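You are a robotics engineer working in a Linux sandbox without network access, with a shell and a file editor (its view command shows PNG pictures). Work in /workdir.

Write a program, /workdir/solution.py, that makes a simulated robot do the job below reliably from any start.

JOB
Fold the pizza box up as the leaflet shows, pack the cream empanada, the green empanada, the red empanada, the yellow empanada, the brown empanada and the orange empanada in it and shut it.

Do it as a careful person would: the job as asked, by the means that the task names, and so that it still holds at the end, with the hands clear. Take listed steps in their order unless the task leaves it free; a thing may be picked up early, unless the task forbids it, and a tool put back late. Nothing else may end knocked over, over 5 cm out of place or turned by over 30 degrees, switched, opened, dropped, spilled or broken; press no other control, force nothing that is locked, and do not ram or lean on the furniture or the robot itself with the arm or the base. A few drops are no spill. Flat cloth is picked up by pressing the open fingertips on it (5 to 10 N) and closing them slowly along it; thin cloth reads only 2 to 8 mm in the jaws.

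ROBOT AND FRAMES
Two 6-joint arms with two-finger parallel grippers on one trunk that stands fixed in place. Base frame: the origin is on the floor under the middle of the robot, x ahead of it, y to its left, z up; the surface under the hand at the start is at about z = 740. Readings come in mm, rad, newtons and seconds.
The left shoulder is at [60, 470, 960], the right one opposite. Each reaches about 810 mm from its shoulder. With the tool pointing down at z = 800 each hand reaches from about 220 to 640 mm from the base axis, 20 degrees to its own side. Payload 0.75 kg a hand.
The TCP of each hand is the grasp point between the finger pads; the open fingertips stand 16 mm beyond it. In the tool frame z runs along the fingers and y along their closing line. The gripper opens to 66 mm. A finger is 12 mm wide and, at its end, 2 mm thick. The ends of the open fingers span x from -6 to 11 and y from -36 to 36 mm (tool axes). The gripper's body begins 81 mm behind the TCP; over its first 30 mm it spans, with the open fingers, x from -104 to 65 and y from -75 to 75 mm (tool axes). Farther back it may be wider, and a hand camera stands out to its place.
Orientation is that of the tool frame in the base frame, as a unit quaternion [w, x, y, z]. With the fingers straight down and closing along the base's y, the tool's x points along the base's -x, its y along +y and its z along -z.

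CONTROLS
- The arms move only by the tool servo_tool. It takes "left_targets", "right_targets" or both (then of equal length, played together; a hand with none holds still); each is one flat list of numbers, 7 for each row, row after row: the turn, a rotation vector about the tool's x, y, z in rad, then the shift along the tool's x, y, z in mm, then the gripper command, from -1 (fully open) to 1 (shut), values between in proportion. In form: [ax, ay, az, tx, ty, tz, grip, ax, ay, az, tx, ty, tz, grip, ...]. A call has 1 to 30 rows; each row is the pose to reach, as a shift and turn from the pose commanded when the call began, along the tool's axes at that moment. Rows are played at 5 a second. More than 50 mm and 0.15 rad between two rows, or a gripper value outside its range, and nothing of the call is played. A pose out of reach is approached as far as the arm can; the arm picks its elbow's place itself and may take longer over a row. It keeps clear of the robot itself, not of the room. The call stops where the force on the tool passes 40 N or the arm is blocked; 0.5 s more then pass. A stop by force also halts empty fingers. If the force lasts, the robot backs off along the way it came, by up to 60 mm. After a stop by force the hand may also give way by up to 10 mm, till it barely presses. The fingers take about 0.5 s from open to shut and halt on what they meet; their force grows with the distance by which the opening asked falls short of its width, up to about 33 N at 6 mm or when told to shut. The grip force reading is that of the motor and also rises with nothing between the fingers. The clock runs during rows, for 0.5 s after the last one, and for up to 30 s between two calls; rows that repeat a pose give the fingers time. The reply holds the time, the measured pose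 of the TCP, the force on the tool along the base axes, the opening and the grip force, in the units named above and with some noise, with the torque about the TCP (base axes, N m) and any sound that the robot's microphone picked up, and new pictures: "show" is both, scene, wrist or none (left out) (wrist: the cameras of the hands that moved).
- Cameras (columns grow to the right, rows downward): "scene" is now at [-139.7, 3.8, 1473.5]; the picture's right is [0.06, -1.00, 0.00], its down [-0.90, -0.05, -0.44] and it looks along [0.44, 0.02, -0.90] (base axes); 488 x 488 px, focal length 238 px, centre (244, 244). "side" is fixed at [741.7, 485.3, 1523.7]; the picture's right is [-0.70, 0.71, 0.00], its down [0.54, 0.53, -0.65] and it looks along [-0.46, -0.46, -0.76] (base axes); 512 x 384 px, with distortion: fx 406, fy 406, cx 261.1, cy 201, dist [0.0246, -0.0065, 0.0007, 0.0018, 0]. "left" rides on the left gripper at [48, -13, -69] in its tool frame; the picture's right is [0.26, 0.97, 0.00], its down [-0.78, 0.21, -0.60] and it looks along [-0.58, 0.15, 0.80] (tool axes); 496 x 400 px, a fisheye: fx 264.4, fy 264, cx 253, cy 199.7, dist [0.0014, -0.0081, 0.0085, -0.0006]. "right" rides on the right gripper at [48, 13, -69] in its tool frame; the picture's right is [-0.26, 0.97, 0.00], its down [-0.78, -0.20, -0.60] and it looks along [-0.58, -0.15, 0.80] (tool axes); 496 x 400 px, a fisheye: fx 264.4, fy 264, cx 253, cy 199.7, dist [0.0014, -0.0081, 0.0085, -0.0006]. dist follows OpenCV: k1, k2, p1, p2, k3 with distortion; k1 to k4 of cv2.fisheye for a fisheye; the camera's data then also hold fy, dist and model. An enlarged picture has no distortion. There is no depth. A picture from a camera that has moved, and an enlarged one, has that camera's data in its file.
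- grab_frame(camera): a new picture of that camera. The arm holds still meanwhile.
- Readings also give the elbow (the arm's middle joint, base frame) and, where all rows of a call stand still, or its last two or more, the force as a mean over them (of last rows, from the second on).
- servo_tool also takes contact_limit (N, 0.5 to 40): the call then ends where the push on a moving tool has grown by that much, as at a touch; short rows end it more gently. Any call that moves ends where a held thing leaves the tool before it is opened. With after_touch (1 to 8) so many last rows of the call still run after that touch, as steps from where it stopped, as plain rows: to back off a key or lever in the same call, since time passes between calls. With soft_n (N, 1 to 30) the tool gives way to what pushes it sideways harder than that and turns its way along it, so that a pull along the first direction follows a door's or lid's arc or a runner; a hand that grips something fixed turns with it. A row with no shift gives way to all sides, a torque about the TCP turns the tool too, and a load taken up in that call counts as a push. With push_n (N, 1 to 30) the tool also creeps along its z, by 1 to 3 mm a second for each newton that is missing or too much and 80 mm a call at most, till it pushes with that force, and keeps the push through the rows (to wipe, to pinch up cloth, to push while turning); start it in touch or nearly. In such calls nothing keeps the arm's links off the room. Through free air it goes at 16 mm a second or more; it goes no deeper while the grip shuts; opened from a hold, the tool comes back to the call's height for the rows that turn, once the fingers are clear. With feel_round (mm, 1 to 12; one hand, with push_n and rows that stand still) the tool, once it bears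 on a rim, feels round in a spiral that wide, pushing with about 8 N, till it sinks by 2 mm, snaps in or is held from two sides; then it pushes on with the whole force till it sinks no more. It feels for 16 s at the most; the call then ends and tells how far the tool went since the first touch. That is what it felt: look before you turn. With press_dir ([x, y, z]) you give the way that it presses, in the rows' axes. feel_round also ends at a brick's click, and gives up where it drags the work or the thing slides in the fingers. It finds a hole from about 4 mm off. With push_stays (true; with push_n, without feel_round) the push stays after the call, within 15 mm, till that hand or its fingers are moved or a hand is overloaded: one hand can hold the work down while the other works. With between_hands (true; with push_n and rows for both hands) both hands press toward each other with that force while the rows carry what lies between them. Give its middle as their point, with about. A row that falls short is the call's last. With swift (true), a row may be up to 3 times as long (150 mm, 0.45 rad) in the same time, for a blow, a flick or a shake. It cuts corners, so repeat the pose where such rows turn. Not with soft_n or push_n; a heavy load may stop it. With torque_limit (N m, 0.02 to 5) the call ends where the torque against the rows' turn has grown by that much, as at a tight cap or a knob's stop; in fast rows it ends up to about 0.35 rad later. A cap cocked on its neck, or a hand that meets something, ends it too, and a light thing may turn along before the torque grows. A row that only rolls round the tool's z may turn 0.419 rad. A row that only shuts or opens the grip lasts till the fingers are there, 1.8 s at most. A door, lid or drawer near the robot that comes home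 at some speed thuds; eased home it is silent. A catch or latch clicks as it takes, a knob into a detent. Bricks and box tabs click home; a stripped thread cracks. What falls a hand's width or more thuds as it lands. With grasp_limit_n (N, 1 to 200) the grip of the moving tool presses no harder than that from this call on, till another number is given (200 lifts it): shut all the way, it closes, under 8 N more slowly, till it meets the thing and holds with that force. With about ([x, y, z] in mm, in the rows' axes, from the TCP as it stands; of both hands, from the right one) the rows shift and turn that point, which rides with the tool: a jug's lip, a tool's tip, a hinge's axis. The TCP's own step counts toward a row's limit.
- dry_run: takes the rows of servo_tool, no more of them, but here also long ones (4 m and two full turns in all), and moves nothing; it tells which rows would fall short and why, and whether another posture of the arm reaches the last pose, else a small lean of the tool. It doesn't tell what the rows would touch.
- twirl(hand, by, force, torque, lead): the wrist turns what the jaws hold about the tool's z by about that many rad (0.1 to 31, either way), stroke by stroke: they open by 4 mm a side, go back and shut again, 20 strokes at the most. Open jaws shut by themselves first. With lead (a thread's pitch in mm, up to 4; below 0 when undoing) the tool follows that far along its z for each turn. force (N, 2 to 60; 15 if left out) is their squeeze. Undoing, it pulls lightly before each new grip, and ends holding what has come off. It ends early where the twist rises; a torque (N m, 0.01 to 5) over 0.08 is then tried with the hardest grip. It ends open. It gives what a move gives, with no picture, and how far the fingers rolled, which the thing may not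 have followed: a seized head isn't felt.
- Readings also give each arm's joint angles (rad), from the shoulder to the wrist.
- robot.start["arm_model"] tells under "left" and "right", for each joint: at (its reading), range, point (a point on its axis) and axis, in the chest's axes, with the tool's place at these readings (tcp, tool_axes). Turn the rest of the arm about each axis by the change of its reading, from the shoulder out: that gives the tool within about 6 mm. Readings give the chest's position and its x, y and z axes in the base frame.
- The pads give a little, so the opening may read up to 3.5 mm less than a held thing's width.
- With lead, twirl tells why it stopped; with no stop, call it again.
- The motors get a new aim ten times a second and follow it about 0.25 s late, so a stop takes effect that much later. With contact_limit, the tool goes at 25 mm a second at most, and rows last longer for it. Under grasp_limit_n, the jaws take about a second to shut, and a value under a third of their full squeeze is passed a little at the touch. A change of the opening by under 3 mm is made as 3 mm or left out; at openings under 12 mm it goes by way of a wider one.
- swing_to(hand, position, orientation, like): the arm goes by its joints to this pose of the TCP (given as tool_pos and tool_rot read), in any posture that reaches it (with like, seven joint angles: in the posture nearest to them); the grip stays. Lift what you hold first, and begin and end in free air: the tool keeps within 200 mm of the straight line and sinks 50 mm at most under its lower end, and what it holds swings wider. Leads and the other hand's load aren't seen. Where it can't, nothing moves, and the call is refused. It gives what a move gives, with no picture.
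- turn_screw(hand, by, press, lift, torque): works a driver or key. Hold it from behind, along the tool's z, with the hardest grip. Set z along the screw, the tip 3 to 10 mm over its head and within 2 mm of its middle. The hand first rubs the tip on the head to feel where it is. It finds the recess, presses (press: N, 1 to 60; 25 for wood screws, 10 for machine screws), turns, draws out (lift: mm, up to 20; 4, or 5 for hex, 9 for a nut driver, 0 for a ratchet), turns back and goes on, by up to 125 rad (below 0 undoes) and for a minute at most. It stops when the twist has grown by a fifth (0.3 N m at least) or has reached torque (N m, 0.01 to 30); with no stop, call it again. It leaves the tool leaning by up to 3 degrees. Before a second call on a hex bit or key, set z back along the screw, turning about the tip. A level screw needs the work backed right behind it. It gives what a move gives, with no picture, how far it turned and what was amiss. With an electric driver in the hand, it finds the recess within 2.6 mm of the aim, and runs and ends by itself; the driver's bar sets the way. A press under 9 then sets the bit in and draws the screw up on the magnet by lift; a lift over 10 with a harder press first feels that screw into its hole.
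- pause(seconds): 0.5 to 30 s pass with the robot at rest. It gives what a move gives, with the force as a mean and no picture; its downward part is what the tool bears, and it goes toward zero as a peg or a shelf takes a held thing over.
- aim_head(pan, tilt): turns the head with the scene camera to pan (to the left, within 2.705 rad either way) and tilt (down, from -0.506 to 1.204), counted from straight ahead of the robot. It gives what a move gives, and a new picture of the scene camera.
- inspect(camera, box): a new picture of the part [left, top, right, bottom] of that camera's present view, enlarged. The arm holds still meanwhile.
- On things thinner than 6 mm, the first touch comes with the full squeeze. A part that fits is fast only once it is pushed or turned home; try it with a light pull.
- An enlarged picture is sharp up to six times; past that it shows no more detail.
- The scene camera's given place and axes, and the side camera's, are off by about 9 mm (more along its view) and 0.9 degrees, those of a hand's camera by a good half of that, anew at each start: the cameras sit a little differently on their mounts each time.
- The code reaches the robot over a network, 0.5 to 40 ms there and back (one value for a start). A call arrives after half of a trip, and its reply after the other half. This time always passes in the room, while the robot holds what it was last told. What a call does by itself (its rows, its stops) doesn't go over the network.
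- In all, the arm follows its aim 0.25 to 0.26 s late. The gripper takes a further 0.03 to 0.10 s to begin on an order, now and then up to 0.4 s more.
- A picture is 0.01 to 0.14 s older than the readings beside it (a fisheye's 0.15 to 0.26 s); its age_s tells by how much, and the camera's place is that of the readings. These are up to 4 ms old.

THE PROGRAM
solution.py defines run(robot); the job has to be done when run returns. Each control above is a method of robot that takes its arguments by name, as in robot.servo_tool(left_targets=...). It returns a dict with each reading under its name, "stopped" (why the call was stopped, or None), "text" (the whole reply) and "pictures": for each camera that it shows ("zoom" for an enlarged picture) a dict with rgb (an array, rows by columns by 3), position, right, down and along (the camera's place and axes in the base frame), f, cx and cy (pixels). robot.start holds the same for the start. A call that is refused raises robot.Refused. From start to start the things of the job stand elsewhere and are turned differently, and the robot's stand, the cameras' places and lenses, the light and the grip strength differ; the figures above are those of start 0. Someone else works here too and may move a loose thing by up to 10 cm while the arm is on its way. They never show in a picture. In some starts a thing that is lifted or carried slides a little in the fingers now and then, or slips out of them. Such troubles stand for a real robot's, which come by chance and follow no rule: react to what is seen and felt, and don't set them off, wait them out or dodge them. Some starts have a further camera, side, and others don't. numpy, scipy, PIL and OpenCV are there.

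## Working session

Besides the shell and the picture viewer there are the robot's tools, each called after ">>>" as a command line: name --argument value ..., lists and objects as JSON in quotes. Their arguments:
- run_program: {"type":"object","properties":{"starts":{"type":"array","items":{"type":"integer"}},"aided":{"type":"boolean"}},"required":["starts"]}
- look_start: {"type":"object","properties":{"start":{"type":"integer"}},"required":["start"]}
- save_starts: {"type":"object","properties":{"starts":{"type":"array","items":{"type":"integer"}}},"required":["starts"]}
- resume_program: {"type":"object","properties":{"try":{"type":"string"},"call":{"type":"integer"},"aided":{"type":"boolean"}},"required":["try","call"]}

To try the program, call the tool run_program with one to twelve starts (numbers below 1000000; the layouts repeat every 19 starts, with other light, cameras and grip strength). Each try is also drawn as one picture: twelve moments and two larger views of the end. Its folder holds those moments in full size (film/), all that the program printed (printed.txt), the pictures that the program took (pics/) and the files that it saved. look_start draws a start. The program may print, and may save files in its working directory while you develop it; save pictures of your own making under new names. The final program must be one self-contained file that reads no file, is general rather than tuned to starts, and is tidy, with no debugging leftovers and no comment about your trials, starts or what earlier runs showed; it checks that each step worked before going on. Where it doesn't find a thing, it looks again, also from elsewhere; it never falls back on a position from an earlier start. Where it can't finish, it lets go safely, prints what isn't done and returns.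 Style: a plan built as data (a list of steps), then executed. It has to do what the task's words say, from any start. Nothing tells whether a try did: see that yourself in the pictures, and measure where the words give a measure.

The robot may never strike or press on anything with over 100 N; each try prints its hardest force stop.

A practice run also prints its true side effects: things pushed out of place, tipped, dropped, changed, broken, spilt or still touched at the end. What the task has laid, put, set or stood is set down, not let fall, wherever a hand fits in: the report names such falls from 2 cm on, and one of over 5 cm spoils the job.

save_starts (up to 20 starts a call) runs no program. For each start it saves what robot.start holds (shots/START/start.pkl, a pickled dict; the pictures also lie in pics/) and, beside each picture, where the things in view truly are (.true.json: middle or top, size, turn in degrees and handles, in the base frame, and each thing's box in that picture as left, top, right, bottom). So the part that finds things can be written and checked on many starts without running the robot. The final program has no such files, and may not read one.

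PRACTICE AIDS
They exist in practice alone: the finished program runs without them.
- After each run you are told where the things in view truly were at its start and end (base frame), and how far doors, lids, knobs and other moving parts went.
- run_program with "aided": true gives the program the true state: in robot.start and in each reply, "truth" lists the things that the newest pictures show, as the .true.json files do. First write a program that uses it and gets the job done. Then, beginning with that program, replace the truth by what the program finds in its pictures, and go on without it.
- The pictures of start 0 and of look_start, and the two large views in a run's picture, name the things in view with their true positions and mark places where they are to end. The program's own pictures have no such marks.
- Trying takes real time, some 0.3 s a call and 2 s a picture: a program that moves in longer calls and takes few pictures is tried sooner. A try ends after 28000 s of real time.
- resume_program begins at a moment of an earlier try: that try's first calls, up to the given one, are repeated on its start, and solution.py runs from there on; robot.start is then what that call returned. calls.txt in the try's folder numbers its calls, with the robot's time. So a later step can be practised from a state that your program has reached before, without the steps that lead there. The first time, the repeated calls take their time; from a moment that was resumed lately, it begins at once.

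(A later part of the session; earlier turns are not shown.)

```bash
cd /workdir; cat src/e_lock.py
```

```text
# ---------------------------------------------------------------- rolling the front wall over

FORK = 25


def on_panel(angles, name, v, z=-CARD):
    """Where a point of a panel's middle line gets to: how far out from the front crease and how high."""
    R, t = panel_frames(angles)[name]
    return (R @ vec(0, v, z) + t - FRONT)[1:]


class Helper:
    """The left hand at a place along the front wall. Its places are counted outward and upward from the wall's crease."""

    def __init__(self, box, along=-10, least_lean=46):
        self.box, self.arm, self.along = box, box.rig.left, along
        self.site, choices = box.site_for(self.arm).sub(FRONT), []
        for self.lean in range(least_lean, 60, 3):
            choices.append((min(self.arm.ease([self.pose(-14, z, 0) for z in (25, 70)])[0], .15) - self.lean / 400, self.lean))
        _, self.lean = max(choices)
        way = self.pose(53, 140), self.pose(40, 90, lean=50), self.pose(4, 28, lean=50), self.pose(-14, 60), self.pose(40, 90)
        _, posture = self.arm.ease([a.blend(b, t) for a, b in zip(way, way[1:]) for t in (0, .25, .5, .75)])
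        self.site = box.sight(self.arm, (along, 160), rx(-self.lean) @ DOWN, posture, 140).sub(FRONT)

    def pose(self, out, z, w=0, push=0, press=0, tipped=0, lean=0):
        Q, hinge, R = rx(tipped), BACK - FRONT, rx(-max(self.lean, lean, tipped and 36 + tipped / 2)) @ DOWN
        return self.site.pose(hinge + Q @ (vec(self.along, out, z) - hinge), R, w, 1, Q @ vec(0, -push, -press))

    def tip(self):
        return self.site.local(self.arm.now().tip(1))

    def hold_down(self):
        """The lower fingertip bears on the flat inner wall, just beyond its crease."""
        self.arm.go(self.pose(63, 60, OPEN), self.pose(63, 16, OPEN), free=True)
        self.arm.bear(self.arm.touch(self.pose(63 + .6 * (63 - self.tip()[1]), 8, OPEN, press=30)))

    def lift_wall(self):
        """Slides the lower fingertip up to the fold under the inner wall and carries that fold up."""
        def at_fold(angle, radius, push=0, lift=0):
            Q, R = rx(angle), rx(-min(self.lean, 42 + angle / 3)) @ DOWN
            return self.site.pose(Q @ (self.along, radius, -CARD), R, OPEN, 1, Q @ (0, -push, lift))
        self.arm.go(at_fold(0, 90).moved(Z * 110), at_fold(0, 115).moved(Z * 45), at_fold(0, 80).moved(Z * 9), free=True)
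        if (self.arm.go(at_fold(0, 72), at_fold(0, 54, 12), step=5)
                or self.arm.go(*(at_fold(angle, 54, 14, lift) for angle, lift in ((3, 4), (10, 7), (20, 7), (32, 5))), step=4)):
            raise Stuck('the hands press too hard at the front wall')
        self.arm.go(*(at_fold(angle, radius, push, 4) for angle, radius, push in ((45, 54, 10), (60, 53, 7), (78, 51, 5))), step=6)
        self.arm.go(at_fold(65, 62), at_fold(50, 70), at_fold(40, 110), step=10, free=True)

    def steer(self, out, *to):
        """Shifts the hand till the wall stands just short of upright; any farther, and it wedges in between the sides."""
        for _ in range(4):
            self.arm.go(self.pose(out, *to), step=3, rows=2, jaw_step=5)
            off = self.box.glance(vec(0, 50, 20), 180)['front'] - 87
            if -4 < off < 4.5:
                break
            out += np.clip(.7 * off, -7, 7)
        return out

    def hold(self):
        """The upper fingertip bears on the inner wall, which keeps the front wall up and the floor down."""
        w, gap = FORK / cosd(self.lean), FORK * sind(self.lean) / cosd(self.lean)
        self.arm.go(self.pose(85, 70, OPEN), self.pose(72, 12, OPEN), free=True)
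        self.arm.go(self.pose(42, 14, OPEN), self.pose(25, 34, OPEN, 2.5), self.pose(7, 40, OPEN, 5), step=5)
        out = self.steer(5, 40, OPEN, 5)
        self.arm.go(self.pose(out, 66 - gap, w, 4), jaw_step=5)
        for z, push, press in ((56, 3, 6), (48, 2, 10), (44, 1, 14), (42, 1, 18)):
            if self.box.angles['inner'] < 96:
                out = self.steer(out, z - gap, w, push, press)

    def over_ridge(self):
        self.arm.go(self.pose(6, 20, 56), self.pose(30, 40, 56), self.pose(30, 75, 30), self.pose(-15, 62), free=True)
        self.arm.go(self.pose(-15, 46, 0, 1, 6), step=5)

    def press_ridge(self, force):
        return self.arm.bear(self.pose(-15, min(self.tip()[2], 52), 0, force / 8, force), 37)

    def back_up(self):
        """Keeps the box from sliding, the hand lying low under the flap's way."""
        self.arm.go(*(self.pose(*to, lean=50) for to in ((40, 90), (30, 30), (4, 28))), free=True)

    def leave(self):
        now = self.arm.now()
        self.arm.go(*(Pose(now.p + self.site.axes @ by, now.R, now.w) for by in ((0, 0, 3), (0, 4, 9), (0, 50, 35), (-20, 110, 120))), free=True)


class Anchor:
    """The right hand's fingertips hold the blank down, the hand leaning away from the front wall."""

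    def __init__(self, box, at):
        self.arm, self.at = box.rig.right, at
        self.site = box.sight(self.arm, at, DOWN)

    def pose(self, z, press=0):
        return self.site.pose((*self.at, z), rx(27) @ DOWN, 6, -1, (0, 0, -press))

    def press(self, force=28):
        self.arm.go(self.pose(80), self.pose(20), free=True)
        self.arm.bear(self.arm.touch(self.pose(8, force)))

    def lift(self):
        self.arm.go(self.pose(0), self.pose(12), step=3)
        self.arm.go(self.pose(100), free=True)


class Roll:
    """The right hand rolls the front wall over the ears and squeezes it till its tabs click into the floor."""

    def __init__(self, box):
        self.rig, self.arm = box.rig, box.rig.right
        self.site = box.sight(self.arm, (60, -20), DOWN, high=130).sub(FRONT)

    def pose(self, out, z, w, press=0, pull=0, lean=0, jaw=None):
        return self.site.pose((64, out, z), rx(lean) @ ry(8) @ DOWN, w, -1, (0, pull, -press), jaw=jaw)

    def tip(self):
        return self.site.local(self.arm.now().tip(-1))

    def straddle(self, angles):
        """Comes down with one finger behind the front wall, while the other turns the inner wall down."""
        out, z = on_panel(angles, 'inner', 197)
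        self.arm.go(self.pose(out, 90, 50), self.pose(out, z + 8, 50), step=15, free=True)
        self.arm.go(self.pose(out, z, 48, 8), step=4)
        for press in (10, 12, 15, 18, 22, 26, 26):
            z = min(self.tip()[2], 58) - 5
            if z > 19:
                out = -np.sqrt(39 ** 2 - (54 - z) ** 2)
                self.arm.go(self.pose(out, z, 6 - out + max(z - 40, 0), press, press / 8), rows=3)
        if self.tip()[2] > 36:
            raise Stuck('the inner wall does not go down')

    def pinch(self):
        """Holds the two walls together low down and lightly, since a hard squeeze would keep the ridge from flattening."""
        self.arm.go(*(self.pose(3 - max(jaw, 10), 15, max(jaw, 10), 7, jaw=jaw) for jaw in (21, 16, 12, 7)), rows=3)
        self.rig.call('pause', seconds=1.5)
        if not 7.5 < self.arm.now().w < 18:
            raise Stuck('the fingers have missed the front wall')

    def squeeze(self, jaw, lean=0):
        """With a lean the pinch is rolled inward, which draws the inner wall down."""
        _, out, z = self.site.local(self.arm.now().tip())
        w = max(jaw, 10)
        self.arm.go(*(self.pose(out - w / 2, z - by / 3, w, 5, lean=by, jaw=jaw) for by in (0, lean, 0)), rows=4)

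    def ease(self, w):
        _, out, z = self.site.local(self.arm.now().tip())
        self.arm.go(self.pose(out - w / 2 - 1, z, w), rows=4)

    def let_go(self):
        self.ease(16)
        self.ease(34)
        self.arm.go(self.pose(self.tip()[1], 70, 34), self.pose(-70, 130, OPEN), free=True)


def tip_forward(box):
    """Starts the inner wall's crease: the left hand holds that wall down, the right swings the tray up by a side."""
    if box.angles['inner'] < 8:
        helper = Helper(box, 0)
        helper.hold_down()
        handle = Handle(box, SIDES, vec(0, 161, 0), -X, 48)
        box.doubts.update(inner=(0, 50))
        handle.take()
        handle.swing(0, 48)
        box.rig.call('pause', seconds=2)
        handle.swing(48, 20)
        helper.leave()
        handle.swing(20, 0)
        handle.let_go(0)
    box.rig.left.park()
    fold(box, 'inner', 8)


def raise_front(box):
    if box.angles['front'] < 17:
        anchor = Anchor(box, (0, 10))
        anchor.press()
        helper = Helper(box, 0)
        box.doubts.update({'front': (0, 70), 'inner': (50, 90), 'far front ear': (50, 100), 'near front ear': (50, 100)})
        helper.lift_wall()
        helper.leave()
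        anchor.lift()
        box.sight(box.rig.right, (0, 60), DOWN)
    if box.angles['front'] < 17:
        raise Stuck('the front wall does not stay up')


def roll_over(box):
    rig = box.rig
    if box.angles['front'] < 80:
        rig.clicks, anchor = 0, Anchor(box, (-50, 0))
        anchor.press(22)
        helper = Helper(box, -55)
        box.angles.update({'front': 86, 'top': 4, 'far front ear': 90, 'near front ear': 90})
        box.doubts = {'front': (20, 104), 'inner': (55, 135)}
        helper.hold()
        anchor.lift()
    else:
        helper = Helper(box, -55)
    roll = Roll(box)
    box.doubts.update(front=(0, 96), top=(0, 90), inner=(50, 120))
    if box.angles['front'] < 76:
        raise Stuck('the front wall has fallen back')
    roll.straddle(box.angles)
    roll.pinch()
    helper.over_ridge()
    for force, jaw, lean in ((33, 13, 0), (35, 0, 12), (35, 13, 0), (36, 7, -6), (36, 15, 0)):
        if rig.clicks < 2:
            helper.press_ridge(force)
        if rig.clicks < 2:
            roll.squeeze(jaw, lean)
    roll.let_go()
    helper.leave()
    box.angles.update({name: 90 for name in PANELS if name in ('top', 'inner') or 'front' in name or 'side' in name})
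    box.doubts = {'front': (40, 92)}
    box.sight(rig.right, (0, 0), DOWN)
    if box.angles['front'] < 80 or not rig.clicks:
        box.doubts.update({'far side': (70, 90), 'near side': (70, 90), 'front': (0, 92), 'top': (0, 90), 'inner': (50, 120)})
        raise Stuck('the front wall has not locked')
    rig.left.park()


# ---------------------------------------------------------------- the back wall and the lid

def tip_tray(box):
    """Starts the back crease: the right hand holds the back wall down, the left swings the tray up and back."""
    anchor, helper, start = Anchor(box, (-10, -140)), Helper(box), max(box.angles['back'], 0)
    anchor.press()
    box.doubts.update(back=(0, 40))
    helper.arm.go(helper.pose(60, 70, 40, tipped=start), helper.pose(25, 30, 40, tipped=start), free=True)
    helper.arm.go(helper.pose(2, 30, 40, 8, tipped=start), step=5)
    tipped = [helper.pose(0, 30, 40, 9, tipped=angle) for angle in np.arange(start, 67 + start, 6)]
    while len(tipped) > 6 and helper.arm.ease(tipped)[0] < .08:
        tipped.pop()
    helper.arm.go(*tipped[1:], *tipped[-1:] * 8, *tipped[:4:-1], helper.pose(0, 30, 40, 3, tipped=24), step=10)
    anchor.lift()
    helper.arm.go(*(helper.pose(0, 30, 40, tipped=angle) for angle in (16, 8, 0)), helper.pose(40, 35, 40), step=6, free=True)
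    helper.leave()
    box.sight(box.rig.right, (0, -200), DOWN)
    if box.angles['back'] < 8:
        raise Stuck('the back crease has not given')


class Pinch:
    """The right hand takes a wing or the flap of the raised lid by its faces."""

    def __init__(self, box, name):
        self.box, self.arm, self.name, side = box, box.rig.right, name, np.sign(PANELS[name][1][0])
        self.edge, self.depth = (vec(137 * side, -310, -CARD / 2), -24 * side * X) if side else (vec(0, -398, -CARD / 2), 26 * Y)
        self.site, choices = box.site_for(self.arm), []
        for skew, flip in itertools.product((30, 22, 38), (0, 180 * side)):
            self.attitude = rz(skew * side) @ rx(90) @ DOWN @ rz(flip)
            poses = [self.pose(0, 60, 55), *(self.pose(angle, CARD) for angle in range(40, 121, 20))]
            ease, posture = self.arm.ease(poses)
            blocked = not all(pose.clears_platform() for pose in poses)
            choices.append((min(ease, .25) - abs(skew - 30) / 200 + .1 * poses[3].R[2, 0] - .3 * blocked, self.attitude, posture))
        ease, self.attitude, self.posture = max(choices, key=first)
        self.ease = ease  # DEV
        if ease < -.4:
            raise Stuck(f'the {name} is out of reach')

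    def sight(self):
        self.box.doubt('back', 6, 6)
        upright = self.pose(80, OPEN)
        R = turn(np.cross(upright.R[:, 2], -Z), np.degrees(np.arccos(-upright.R[2, 2])) / 2) @ upright.R
        self.site = self.box.sight(self.arm, (self.edge[0], -340), R, self.posture, 200)
        return self.box.angles[self.name]

    def pose(self, angle, w, off=0, back=None, press=0):
        """Over a low flap the hand is kept steeper than the card, so that it clears the table."""
        angles = {**self.box.angles, 'back': back or self.box.angles['back']}
        (R, t), (Q, _) = (panel_frames({**angles, self.name: fold})[self.name] for fold in (angle, max(angle, 38)))
        at = R @ self.edge + t + Q @ (self.depth - off * self.attitude[:, 2] + Z * max(38 - angle, 0) / 3)
        return self.site.pose(at, Q @ self.attitude, w, force=-press * Z, jaw=0 if w == CARD else w)

    def take(self):
        angle = self.box.angles[self.name]
        w = 60 if angle < 30 else 38
        self.arm.go(self.pose(angle, w, 55).moved(Z * 50), self.pose(angle, w, 55), free=True)
        self.arm.go(self.pose(angle, w), step=14, free=True)
        self.arm.go(*[self.pose(max(angle, 38), CARD)] * 2, rows=4)
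        if self.arm.now().w < .8:
            raise Stuck(f'the fingers have missed the {self.name}')

    def let_go(self, angle, back=None):
        self.arm.go(self.pose(angle, 26, 0, back), self.pose(angle, 26, 70, back), rows=3, free=True)

    def bend(self, end):
        self.take()
        self.log = 'w%.1f g%.0f' % (self.arm.now().w, self.arm.grip())  # DEV
        self.arm.go(*(self.pose(angle, CARD) for angle in np.linspace(max(self.box.angles[self.name], 38), end, 9)))
        self.log += ' to %.0f w%.1f g%.0f F%s' % (end, self.arm.now().w, self.arm.grip(), np.round(self.arm.force()))  # DEV
        self.arm.go(*(self.pose(angle, CARD) for angle in np.linspace(end, end / 2, 5)), turn_step=8)
        self.let_go(end / 2)

    def swing_lid(self):
        """Swings the lid up about the back crease and lays it down again."""
        angle = max(self.box.angles[self.name], 38)
        self.take()
        backs = (*np.linspace(self.box.angles['back'], 92, 10), *[92] * 8, *np.linspace(80, 30, 5))
        self.arm.go(*(self.pose(min(angle, 124 - back), CARD, 0, back, max(back - 50, 0) / 8) for back in backs), step=14)
        self.let_go(angle, 30)


def bend(box, name, wanted, end):
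    pinch = Pinch(box, name)
    angle = pinch.sight()
    for more in (0, 10, 20):
        if angle > wanted:
            return
        box.doubts[name] = (0, 90)
        pinch.bend(end + more)
        angle = pinch.sight()
        log(name, pinch.log, '=> %.0f' % angle, brief())  # DEV
    if angle <= wanted:
        raise Stuck(f'the {name} does not stay bent')


def raise_back(box):
    pinch = Pinch(box, 'flap')
    pinch.sight()
    box.doubts.update(back=(0, 60))
    pinch.swing_lid()
    box.search()
    box.doubts = {}
    if box.angles['back'] < 15:
        raise Stuck('the back wall does not stay up')


class Lid:
    """The right hand brings the lid over and holds it by its rear edge; the left one guides the flap in and presses it home."""

    # back wall, lid, how far along the lid the fingertip bears, the hand's lean, the opening
    RISE = ((30, 0, 175, 59), (55, 0, 165, 62), (78, 10, 145, 58), (88, 26, 118, 50, 15), (90, 45, 85, 35, 45))
    LOWER = ((90, 45, 50, 28, OPEN), (90, 60, 44, 30, OPEN), (90, 63, 48, 34, 58))

    def __init__(self, box):
        self.box, self.arm, self.helper, self.gap = box, box.rig.right, Helper(box, least_lean=31), 22
        self.site = box.sight(self.arm, (0, -60), rx(20) @ DOWN, high=max(170, box.rig.overhead - TABLE - 40))

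    def pose(self, back, lid, along, lean, w=0, off=0, press=0):
        out, z = on_panel({'back': back, 'lid': lid}, 'lid', -155 - along, -CARD - off)
        return self.site.pose(FRONT + (0, out, max(z, 6)), rx(lean) @ DOWN, w, 1, -press * Z)

    def bring_over(self):
        """A lid whose crease has given before is pushed close to that crease, so that the back wall stands up first."""
        arm, back, lid = self.arm, self.box.angles['back'], self.box.angles['lid']
        low = min(back + lid - 4, 16)
        beside, below, rise = (low, 0, 290, 53, 0, 30), (low, 0, 178, 57, 0, 34), self.RISE
        if lid > 20:
            beside, below, rise = (back, lid, 25, 40, 0, 60), (back, lid, 16, 40, 0, 14), ((72, 45, 16, 40), (90, 45, 18, 35, 0, 0, 4))
        self.helper.back_up()
        above = self.pose(*beside)
        arm.go(above.moved(Z * (arm.goal.p - above.p)), above, self.pose(*below), turn_step=7, free=True)
        arm.go(*(self.pose(*to) for to in rise), step=14)
        arm.go(*(self.pose(*to) for to in self.LOWER), step=5)
        self.measure(self.gap)

    def measure(self, expected):
        """Finds by how many degrees the lid gapes."""
        box = self.box
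        box.angles.update(back=89, lid=91 - expected)
        box.doubts = {'back': (68, 92), 'lid': (44, 100), 'flap': (20, 110)}
        box.glance(vec(0, 0, 40), 200)
        self.gap, self.helper.site = 180 - box.angles['back'] - box.angles['lid'], box.site_for(self.helper.arm).sub(FRONT)

    def hold_at(self, gap):
        for _ in range(4):
            if abs(self.gap - gap) > 2:
                by = np.clip(self.gap - gap, -12, 12)
                self.arm.go(self.arm.goal.moved(-Z * .85 * by), rows=3, step=2)
                self.measure(self.gap - by)
            if self.arm.force()[2] > 20:
                break
        return abs(self.gap - gap) < 5

    def bear_down(self, force):
        hold = self.arm.goal
        self.arm.bear(Pose((*hold.p[:2], self.arm.now().p[2]), hold.R, hold.w, self.pose(*self.LOWER[-1], press=force).load), rounds=2)

    def flap_edge(self):
        return on_panel(self.box.angles, 'flap', -398)

    def tuck(self):
        """The side of the left finger takes the flap's edge in over the ridge, and the edge slides down it as down a shoehorn."""
        helper = self.helper
        if not self.hold_at(20):
            raise Stuck('the lid does not come down')
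        out, z = self.flap_edge()
        helper.arm.go(helper.pose(55, helper.tip()[2], lean=45), helper.pose(55, z), helper.pose(out + 8, z - 3), free=True)
        helper.arm.go(helper.pose(out - 10, z - 20, 0, 1), helper.pose(-17, 62, 0, 2), step=4)
        self.measure(self.gap - 3)
        helper.arm.go(helper.pose(-16, 46, 0, 1.5), step=4)
        for force in (20, 26, 31):
            self.bear_down(force)
            self.measure(12)
            if self.gap < 12:
                break
        helper.arm.go(helper.pose(-14, 56, 0, 1.5), helper.pose(0, 60), helper.pose(40, 62), step=4, free=True)
        self.measure(2)
        return self.gap < 11 and self.flap_edge()[0] < 5

    def press_home(self):
        helper = self.helper
        helper.arm.go(helper.pose(20, 100), helper.pose(-30, 90), free=True)
        helper.arm.go(helper.pose(-30, 51), helper.pose(-30, 49, press=8), step=5)
        helper.arm.go(helper.pose(-30, 60), step=3)

    def leave(self):
        hold = self.arm.now()
        self.arm.go(*(hold.moved(self.site.axes @ by) for by in ((0, -8, 10), (0, -20, 50))), step=3)
        self.arm.go(hold.moved(self.site.axes @ (0, -120, 150)), free=True)
        self.helper.leave()


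def shut(box):
    lid = Lid(box)
    try:
        lid.bring_over()
        if any(lid.tuck() for _ in range(3)):
            lid.press_home()
        lid.leave()
        lid.measure(0)
        view = box.head.zoom(box.site.origin, 200)
        if lid.gap > 3 or any(spot(view, colour, box.site.world(slot), 20)[0] > .33 for colour, slot in SLOTS.items()):
            raise Stuck('the lid does not stay shut')
    except Stuck:
        box.angles.update(back=54, lid=54)
        box.doubts = {'back': (30, 92), 'lid': (30, 90), 'flap': (20, 100)}
        raise
```

```bash
cd /workdir; cat src/a_arm.py
```

```text
import collections
import contextlib
import functools
import itertools
import re

import cv2
import numpy as np
from scipy.ndimage import distance_transform_edt, map_coordinates
from scipy.spatial.transform import Rotation

# ---------------------------------------------------------------- geometry (mm, degrees)

X, Y, Z = np.eye(3)
DOWN = np.diag([-1., 1., -1.])
TIP = np.array([5.4, 0, 16])
OPEN = 66
TABLE = 740
CARD = 3


class Stuck(Exception):
    """A step that could not be done."""


def vec(*v): return np.array(v, float)
def norm(v, axis=-1): return np.linalg.norm(v, axis=axis)
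def unit(v): return np.asarray(v, float) / norm(v)
def sind(d): return np.sin(np.radians(d))
def cosd(d): return np.cos(np.radians(d))
def bearing(v): return np.degrees(np.arctan2(v[1], v[0]))
def wrap(d): return (d + 180) % 360 - 180
def expr(v): return Rotation.from_rotvec(np.asarray(v, float)).as_matrix()
def logr(R): return Rotation.from_matrix(R).as_rotvec()
def turn(axis, d): return expr(unit(axis) * np.radians(d))
def rx(d): return turn(X, d)
def ry(d): return turn(Y, d)
def rz(d): return turn(Z, d)
def floats(v): return [float(x) for x in v]
def first(items): return items[0]
def last(items): return items[-1]


class Pose:
    """Place and turn of the TCP, the opening, the opening to ask for, and the wrench the hand is to exert."""

    def __init__(self, p, R, w, load=np.zeros(6), jaw=None):
        self.p, self.R, self.w, self.load = np.array(p, float), R, w, load
        self.jaw = w if jaw is None else jaw

    def tip(self, finger=0):
        return self.p + self.R @ (TIP + Y * finger * self.w / 2)

    def clears_platform(self):
        x, _, z = (self.p + BODY @ self.R.T).T
        return ((x > PLATFORM_X) | (z > PLATFORM_Z)).all()

    def moved(self, shift):
        return Pose(self.p + shift, self.R, self.w, self.load, self.jaw)

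    def blend(self, other, t):
        def mix(a, b): return a + (b - a) * t
        return Pose(mix(self.p, other.p), self.R @ expr(logr(self.R.T @ other.R) * t), mix(self.w, other.w),
                    mix(self.load, other.load), mix(self.jaw, other.jaw))


class Site:
    """A level frame in which a hand's poses are given; tilt makes up for the error in that hand's reading."""

    def __init__(self, origin=np.zeros(3), axes=np.eye(3), tilt=np.eye(3)):
        self.origin, self.axes, self.tilt = origin, axes, tilt

    def sub(self, at, way=0):
        return Site(self.world(at), self.axes @ rz(way), self.tilt)

    def world(self, at):
        return self.origin + self.axes @ np.asarray(at, float)

    def local(self, point):
        return (point - self.origin) @ self.axes

    def pose(self, at, R, w, finger=0, force=(0, 0, 0), moment=(0, 0, 0), jaw=None):
        """The pose that has one fingertip (or, for finger 0, the middle between the tips) at a place."""
        R = self.tilt @ self.axes @ R
        lever, force = R @ (TIP + Y * finger * w / 2), self.axes @ force
        load = np.r_[force, np.cross(lever / 1000, force) + self.axes @ moment]
        return Pose(self.world(at) - lever, R, w, load, jaw)


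ROOM = Site()

# ---------------------------------------------------------------- arms

JOINTS = [0, 1, 3, 4, 5, 6]
SPRING = vec(68, 330, 190, 70, 80, 25)              # N m per rad
STICK = vec(3.7, 11.3, 9.5, 5, 3, 8) / 1000         # rad that a joint lags by its friction
SAG = vec(0, 36, 20, 50, 45, 0) / 1000              # rad per metre of lever under the hand's weight

# how far the six joints' readings, the scene camera's place and aim and the hand camera's aim may be off, and a single look
CAUSES = np.r_[np.radians((.9, .4, .4, 2.5, 2.2, 3)), 8, 8, 4, np.radians((.4, .4, .9, .35, .35, .35))]
SCATTER = np.r_[2.5, 2.5, 1.5, np.radians((.4, .4, .3))]
CLEAR_TIPS = .42

BODY = np.array([(x, y, z) for z in (-81, -111) for x, y in ((-104, 0), (65, 0), (0, 75), (0, -75))])
PLATFORM_X, PLATFORM_Z = 185, 865
PARK = {'left': vec(330, 400, 1030), 'right': vec(300, -620, 1050)}


class Arm:
    """One arm. Its orders lead the wanted poses by what the soft joints will give."""

    def __init__(self, rig, name):
        self.rig, self.name = rig, name
        model, chest = rig.arm_model[name], np.array(rig.last['chest position'])
        self.axes = [unit(model['axis'][j]) for j in JOINTS]
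        self.points = [chest + model['point'][j] for j in JOINTS]
        self.rest, self.limits = np.array(model['at'])[JOINTS], np.array(model['range'])[JOINTS]
        self.tcp, self.frame = chest + model['tcp'], Rotation.from_matrix(np.array(model['tool_axes']).T).as_matrix()
        self.length, self.hand = norm(np.diff(np.array(self.points)[[1, 2, 4]], axis=0)).sum(), norm(self.tcp - self.points[4])
        self.lag, self.lead, self.stick = np.zeros(6), np.zeros(6), 1
        self.mount, self.mount_merit = np.zeros(3), .2
        self.error, self.causes, self.doubt = np.zeros(6), 0 * CAUSES, np.diag(CAUSES ** 2)
        self.goal = self.now()
        self.sync()

    def read(self, key): return self.rig.last[f'{self.name}_{key}']
    def joints(self): return np.array(self.read('joint angles'))[JOINTS]
    def force(self): return np.array(self.read('wrist_force'))
    def grip(self): return self.read('finger_force')

    def now(self):
        w, x, y, z = self.read('tool_rot')
        return Pose(self.read('tool_pos'), Rotation.from_quat([x, y, z, w]).as_matrix(), self.read('width'))

    def view(self):
        self.rig.call('pause', seconds=.6)
        picture = self.rig.call('grab_frame', camera=self.name)['pictures'][self.name]
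        if self.mount_merit < CLEAR_TIPS and self.now().w > OPEN - 3:
            self.mount, self.mount_merit = max((self.mount, self.mount_merit), mount_error(View(picture), self.now()), key=last)
        return View(picture, self.now().R @ self.mount)

    def find_mount(self):
        """Turns the parked hand till its camera sees the fingertips against something light."""
        for roll, lean in ((50, 0), (0, -25), (0, 0), (50, -25), (-50, 0)):
            if self.mount_merit < CLEAR_TIPS:
                self.travel(Pose(PARK[self.name], rz(roll) @ ry(lean) @ DOWN, OPEN))
                self.view()
                log('mount', self.name, roll, self.mount, '%.2f' % self.mount_merit)  # DEV

    def effects(self):
        """What each cause of error does to the reading of the tool's place and turn in the present posture."""
        _, R, J = self.forward(self.joints())
        return np.c_[np.r_[J[:3] * 1000, J[3:]], np.eye(6), np.r_[0 * R, R]]

    def likely_error(self):
        """The shift and turn by which this hand's reading is likely off, and the doubt in them."""
        H = self.effects()
        return H @ self.causes, np.sqrt(np.diag(H @ self.doubt @ H.T))

    def note_error(self, error):
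        H, self.error = self.effects(), error
        gain = self.doubt @ H.T @ np.linalg.inv(H @ self.doubt @ H.T + np.diag(SCATTER ** 2))
        self.causes, self.doubt = self.causes + gain @ (error - H @ self.causes), self.doubt - gain @ H @ self.doubt

    def sync(self):
        now = self.now()
        self.order = Pose(now.p + self.lead[:3] * 1000, expr(self.lead[3:]) @ now.R, now.w, jaw=self.goal.jaw)

    def resync(self):
        """After a stop the orders count from another pose; the motors' effort tells how far that leads the hand."""
        J = self.forward(self.joints())[2]
        self.lead = J @ (SAG * J[2] - J.T @ np.r_[self.force(), self.read('moment')] / SPRING)
        self.sync()

    def forward(self, q):
        R, t, joints = np.eye(3), np.zeros(3), []
        for axis, point, angle in zip(self.axes, self.points, q - self.rest):
            a, p = R @ axis, R @ point + t
            Q = expr(a * angle)
            R, t = Q @ R, Q @ (t - p) + p
            joints.append((a, p))
        tcp, (axes, points) = R @ self.tcp + t, np.moveaxis(joints, 1, 0)
        return tcp, R @ self.frame, np.c_[np.cross(axes, tcp - points) / 1000, axes].T

    def solve(self, pose, q):
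        for _ in range(25):
            p, R, J = self.forward(q)
            error = np.r_[(pose.p - p) / 1000, logr(pose.R @ R.T)]
            if np.abs(error).max() < 5e-5:
                break
            step = J.T @ np.linalg.solve(J @ J.T + 1e-6 * np.eye(6), error)
            q = q + step * min(1, .4 / np.abs(step).max())
        return q, J, np.abs(error).max() < 1e-3

    def ease(self, poses):
        """How far (rad) the joints stay from their ends along these poses, and the posture for the first."""
        if max(norm(pose.p - self.hand * pose.R[:, 2] - self.points[1]) for pose in poses) > self.length - 6:
            return -9, None
        q = vec(-np.radians(bearing(poses[0].p - self.points[0])), .3, 1.4, 0, 1.4, 0)
        q[5] = np.radians(bearing(self.forward(q)[1].T @ poses[0].R[:, 0]))
        path = []
        for pose in poses:
            q, _, reached = self.solve(pose, q)
            if not reached:
                return -9, None
            path.append(q)
        choices = []
        for wrist in (np.array(path), path * vec(1, 1, 1, 1, -1, 1) + vec(0, 0, 0, np.pi, 0, np.pi)):
            wrist -= 2 * np.pi * np.round((wrist.max(0) + wrist.min(0)) / 4 / np.pi)
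            choices.append((min((wrist - self.limits[:, 0]).min(), (self.limits[:, 1] - wrist).min(), np.abs(wrist[:, 4]).min()), wrist[0]))
        return max(choices, key=lambda choice: choice[0] - abs(choice[1][3]) / 50)

    def above(self, pose):
        """The pose raised over all that stands on the table, and drawn toward the shoulder if it is out of reach there."""
        inward = unit((self.points[0] - pose.p) * (1, 1, 0))
        raised = [Pose(pose.p + Z * max(self.rig.overhead - pose.p[2], 0) + inward * by, pose.R, OPEN) for by in (0, 25, 50, 90, -40)]
        return next((at for at in raised if self.ease([at])[0] > .12), raised[0])

    def travel(self, pose, posture=None):
        """Goes to a pose in free air, over all that stands on the table and with the wrist wound as in this posture."""
        posture, here = self.ease([pose])[1] if posture is None else posture, self.goal
        if posture is None:
            raise Stuck(f'the {self.name} hand does not reach that far')
        if np.abs(posture - self.joints())[[3, 5]].max() > 1.2 or norm(pose.p - here.p) > 130:
            start, end = self.above(here), self.above(pose)
            if start.p[2] > here.p[2] + 10:
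                self.go(start, step=45, free=True)
            for t in (.25, .5, .75, 1):
                posture = self.solve(pose.blend(end, t), posture)[0]
            x, y, z, w = Rotation.from_matrix(end.R).as_quat()
            self.rig.call('swing_to', hand=self.name, position=floats(end.p), orientation=floats((w, x, y, z)),
                          like=floats(np.insert(posture, 2, 0)))
            self.order = self.goal = Pose(end.p, end.R, self.goal.w, jaw=self.goal.jaw)
            self.lag, self.stick = np.zeros(6), 1
        self.go(pose, step=40, free=True, grasp_limit_n=200)
        self.error = self.likely_error()[0]

    def park(self):
        if norm(self.goal.p - PARK[self.name]) > 30:
            self.travel(Pose(PARK[self.name], DOWN, OPEN))

    def withdraw(self):
        """Lets go and backs out along the fingers from wherever the hand is."""
        now, self.stick = self.now(), 1
        if now.p[2] < self.rig.overhead - 10:
            w = min(now.w + 14, OPEN)
            self.go(Pose(now.p, now.R, w), Pose(now.p - 80 * now.R[:, 2], now.R, w), step=12, rows=3, free=True)

    def follow(self, poses):
        """The Jacobian, the joints' lag and their longest step at each of these poses."""
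        (q, J, _), lag = self.solve(self.goal, self.joints()), self.lag
        states = [(J, lag, 0)]
        for pose in poses:
            after, J, _ = self.solve(pose, q)
            lag, stride, q = np.clip(lag + (after - q) / .002, -1, 1), np.abs(after - q).max(), after
            states.append((J, lag, stride))
        return states

    def rub(self, *poses):
        """The force that the joints' friction adds to the reading: now, or after these poses."""
        J, lag, _ = self.follow(poses)[-1]
        return -np.linalg.solve(J.T, SPRING * STICK * self.stick * lag)[:3]

    def go(self, *way, step=30., turn_step=5., rows=1, jaw_step=25., free=False, slips=3, **options):
        """Moves through the poses and returns why it stopped, if it did.

        free says that the hand ends in free air, slips how often it goes on after the card has left the fingers."""
        poses = []
        for a, b in zip((self.goal, *way), way):
            n = int(np.ceil(max(rows, norm(b.p - a.p) / step, np.degrees(norm(logr(a.R.T @ b.R))) / turn_step,
                                abs(b.jaw - a.jaw) / jaw_step, norm(b.load - a.load) / 10)))
            poses += [a.blend(b, (i + 1) / n) for i in range(n)]
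        orders, before = [], self.order
        for pose, (J, self.lag, stride) in zip(poses, self.follow(poses)[1:]):
            self.lead = J @ (STICK * self.stick * self.lag + SAG * J[2] + J.T @ pose.load / SPRING)
            order = Pose(pose.p + self.lead[:3] * 1000, expr(self.lead[3:]) @ pose.R, pose.w, jaw=pose.jaw)
            n = 1 + int(max(norm(order.p - before.p) / 48, norm(logr(before.R.T @ order.R)) / .145,
                            min(stride / .12, 4) * pose.load.any()))
            orders += [(before.blend(order, (i + 1) / n), pose) for i in range(n)]
            before = order
        while orders:
            part, base = orders[:30], self.order
            flat = [v for o, _ in part for v in (*logr(base.R.T @ o.R), *(o.p - base.p) @ base.R, np.clip(1 - o.jaw / 33, -1, 1))]
            reply = self.rig.call('servo_tool', **{self.name + '_targets': floats(flat)}, **options)
            row = re.search(r'stopped in row (\d+)', reply['text'])
            played = int(row[1]) if row else len(part)
            (self.order, self.goal), orders = part[played - 1], orders[played:]
            if 'commanded pose is now the measured' in reply['text'] or 'out of reach' in reply['text']:
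                now = self.now()
                self.goal = Pose(now.p, now.R, now.w, jaw=self.goal.jaw)
                for arm in self.rig.arms:
                    arm.resync()
            if slips and 'held thing' in reply['text']:
                for arm in self.rig.arms:
                    if arm.goal.load.any():
                        arm.go(arm.goal, slips=0)
                return self.go(*(pose for _, pose in orders or part[-1:]), jaw_step=jaw_step, free=free, slips=slips - 1, **options)
            if reply['stopped'] or 'out of reach' in reply['text']:
                return reply['stopped'] or 'out of reach'
        if free:
            self.sync()
        return None

    def settle(self, site, finger, pose=None):
        """Shifts the site so that the place where this fingertip has come to rest is the place that the pose meant."""
        pose = pose or self.goal
        shift = self.now().tip(finger) - pose.tip(finger)
        site.origin, self.goal = site.origin + shift, pose.moved(shift)

    def touch(self, pose, depth=30):
        """Lowers the hand from this pose till it no longer follows; returns the pose at the height where it rests."""
        light = Pose(pose.p, pose.R, pose.w, jaw=pose.jaw)
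        self.go(light)
        for down in range(5, depth + 6, 5):
            before = self.now().p[2]
            if self.go(light.moved(-Z * down), rows=2) or (before - self.now().p[2] < 2 and self.force()[2] > 5):
                return pose.moved(Z * (self.now().p[2] - pose.p[2]))
        raise Stuck('the fingers met nothing')

    def bear(self, pose, most=33, rounds=5):
        """Goes to a loaded pose and corrects the load till the reading shows its downward force."""
        wanted, scale = -pose.load[2], .85
        for _ in range(rounds):
            if self.go(Pose(pose.p, pose.R, pose.w, pose.load * scale, pose.jaw), rows=2, slips=0):
                return False
            missing = min(wanted - self.force()[2], most - norm(self.force()))
            if missing < 2.5:
                return True
            scale += min(.7 * missing, 10) / wanted
        return False


class Rig:
    def __init__(self, robot):
        self.robot, self.last, self.arm_model = robot, robot.start, robot.start['arm_model']
        self.arms = self.left, self.right = Arm(self, 'left'), Arm(self, 'right')
        self.clicks, self.overhead = 0, TABLE + 150

    def call(self, tool, **arguments):
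        reply = getattr(self.robot, tool)(**arguments)
        if 'right_tool_pos' in reply:
            self.last = reply
        self.clicks += sum(line.count('click') for line in reply['text'].splitlines() if line.startswith('heard'))
        return reply
```

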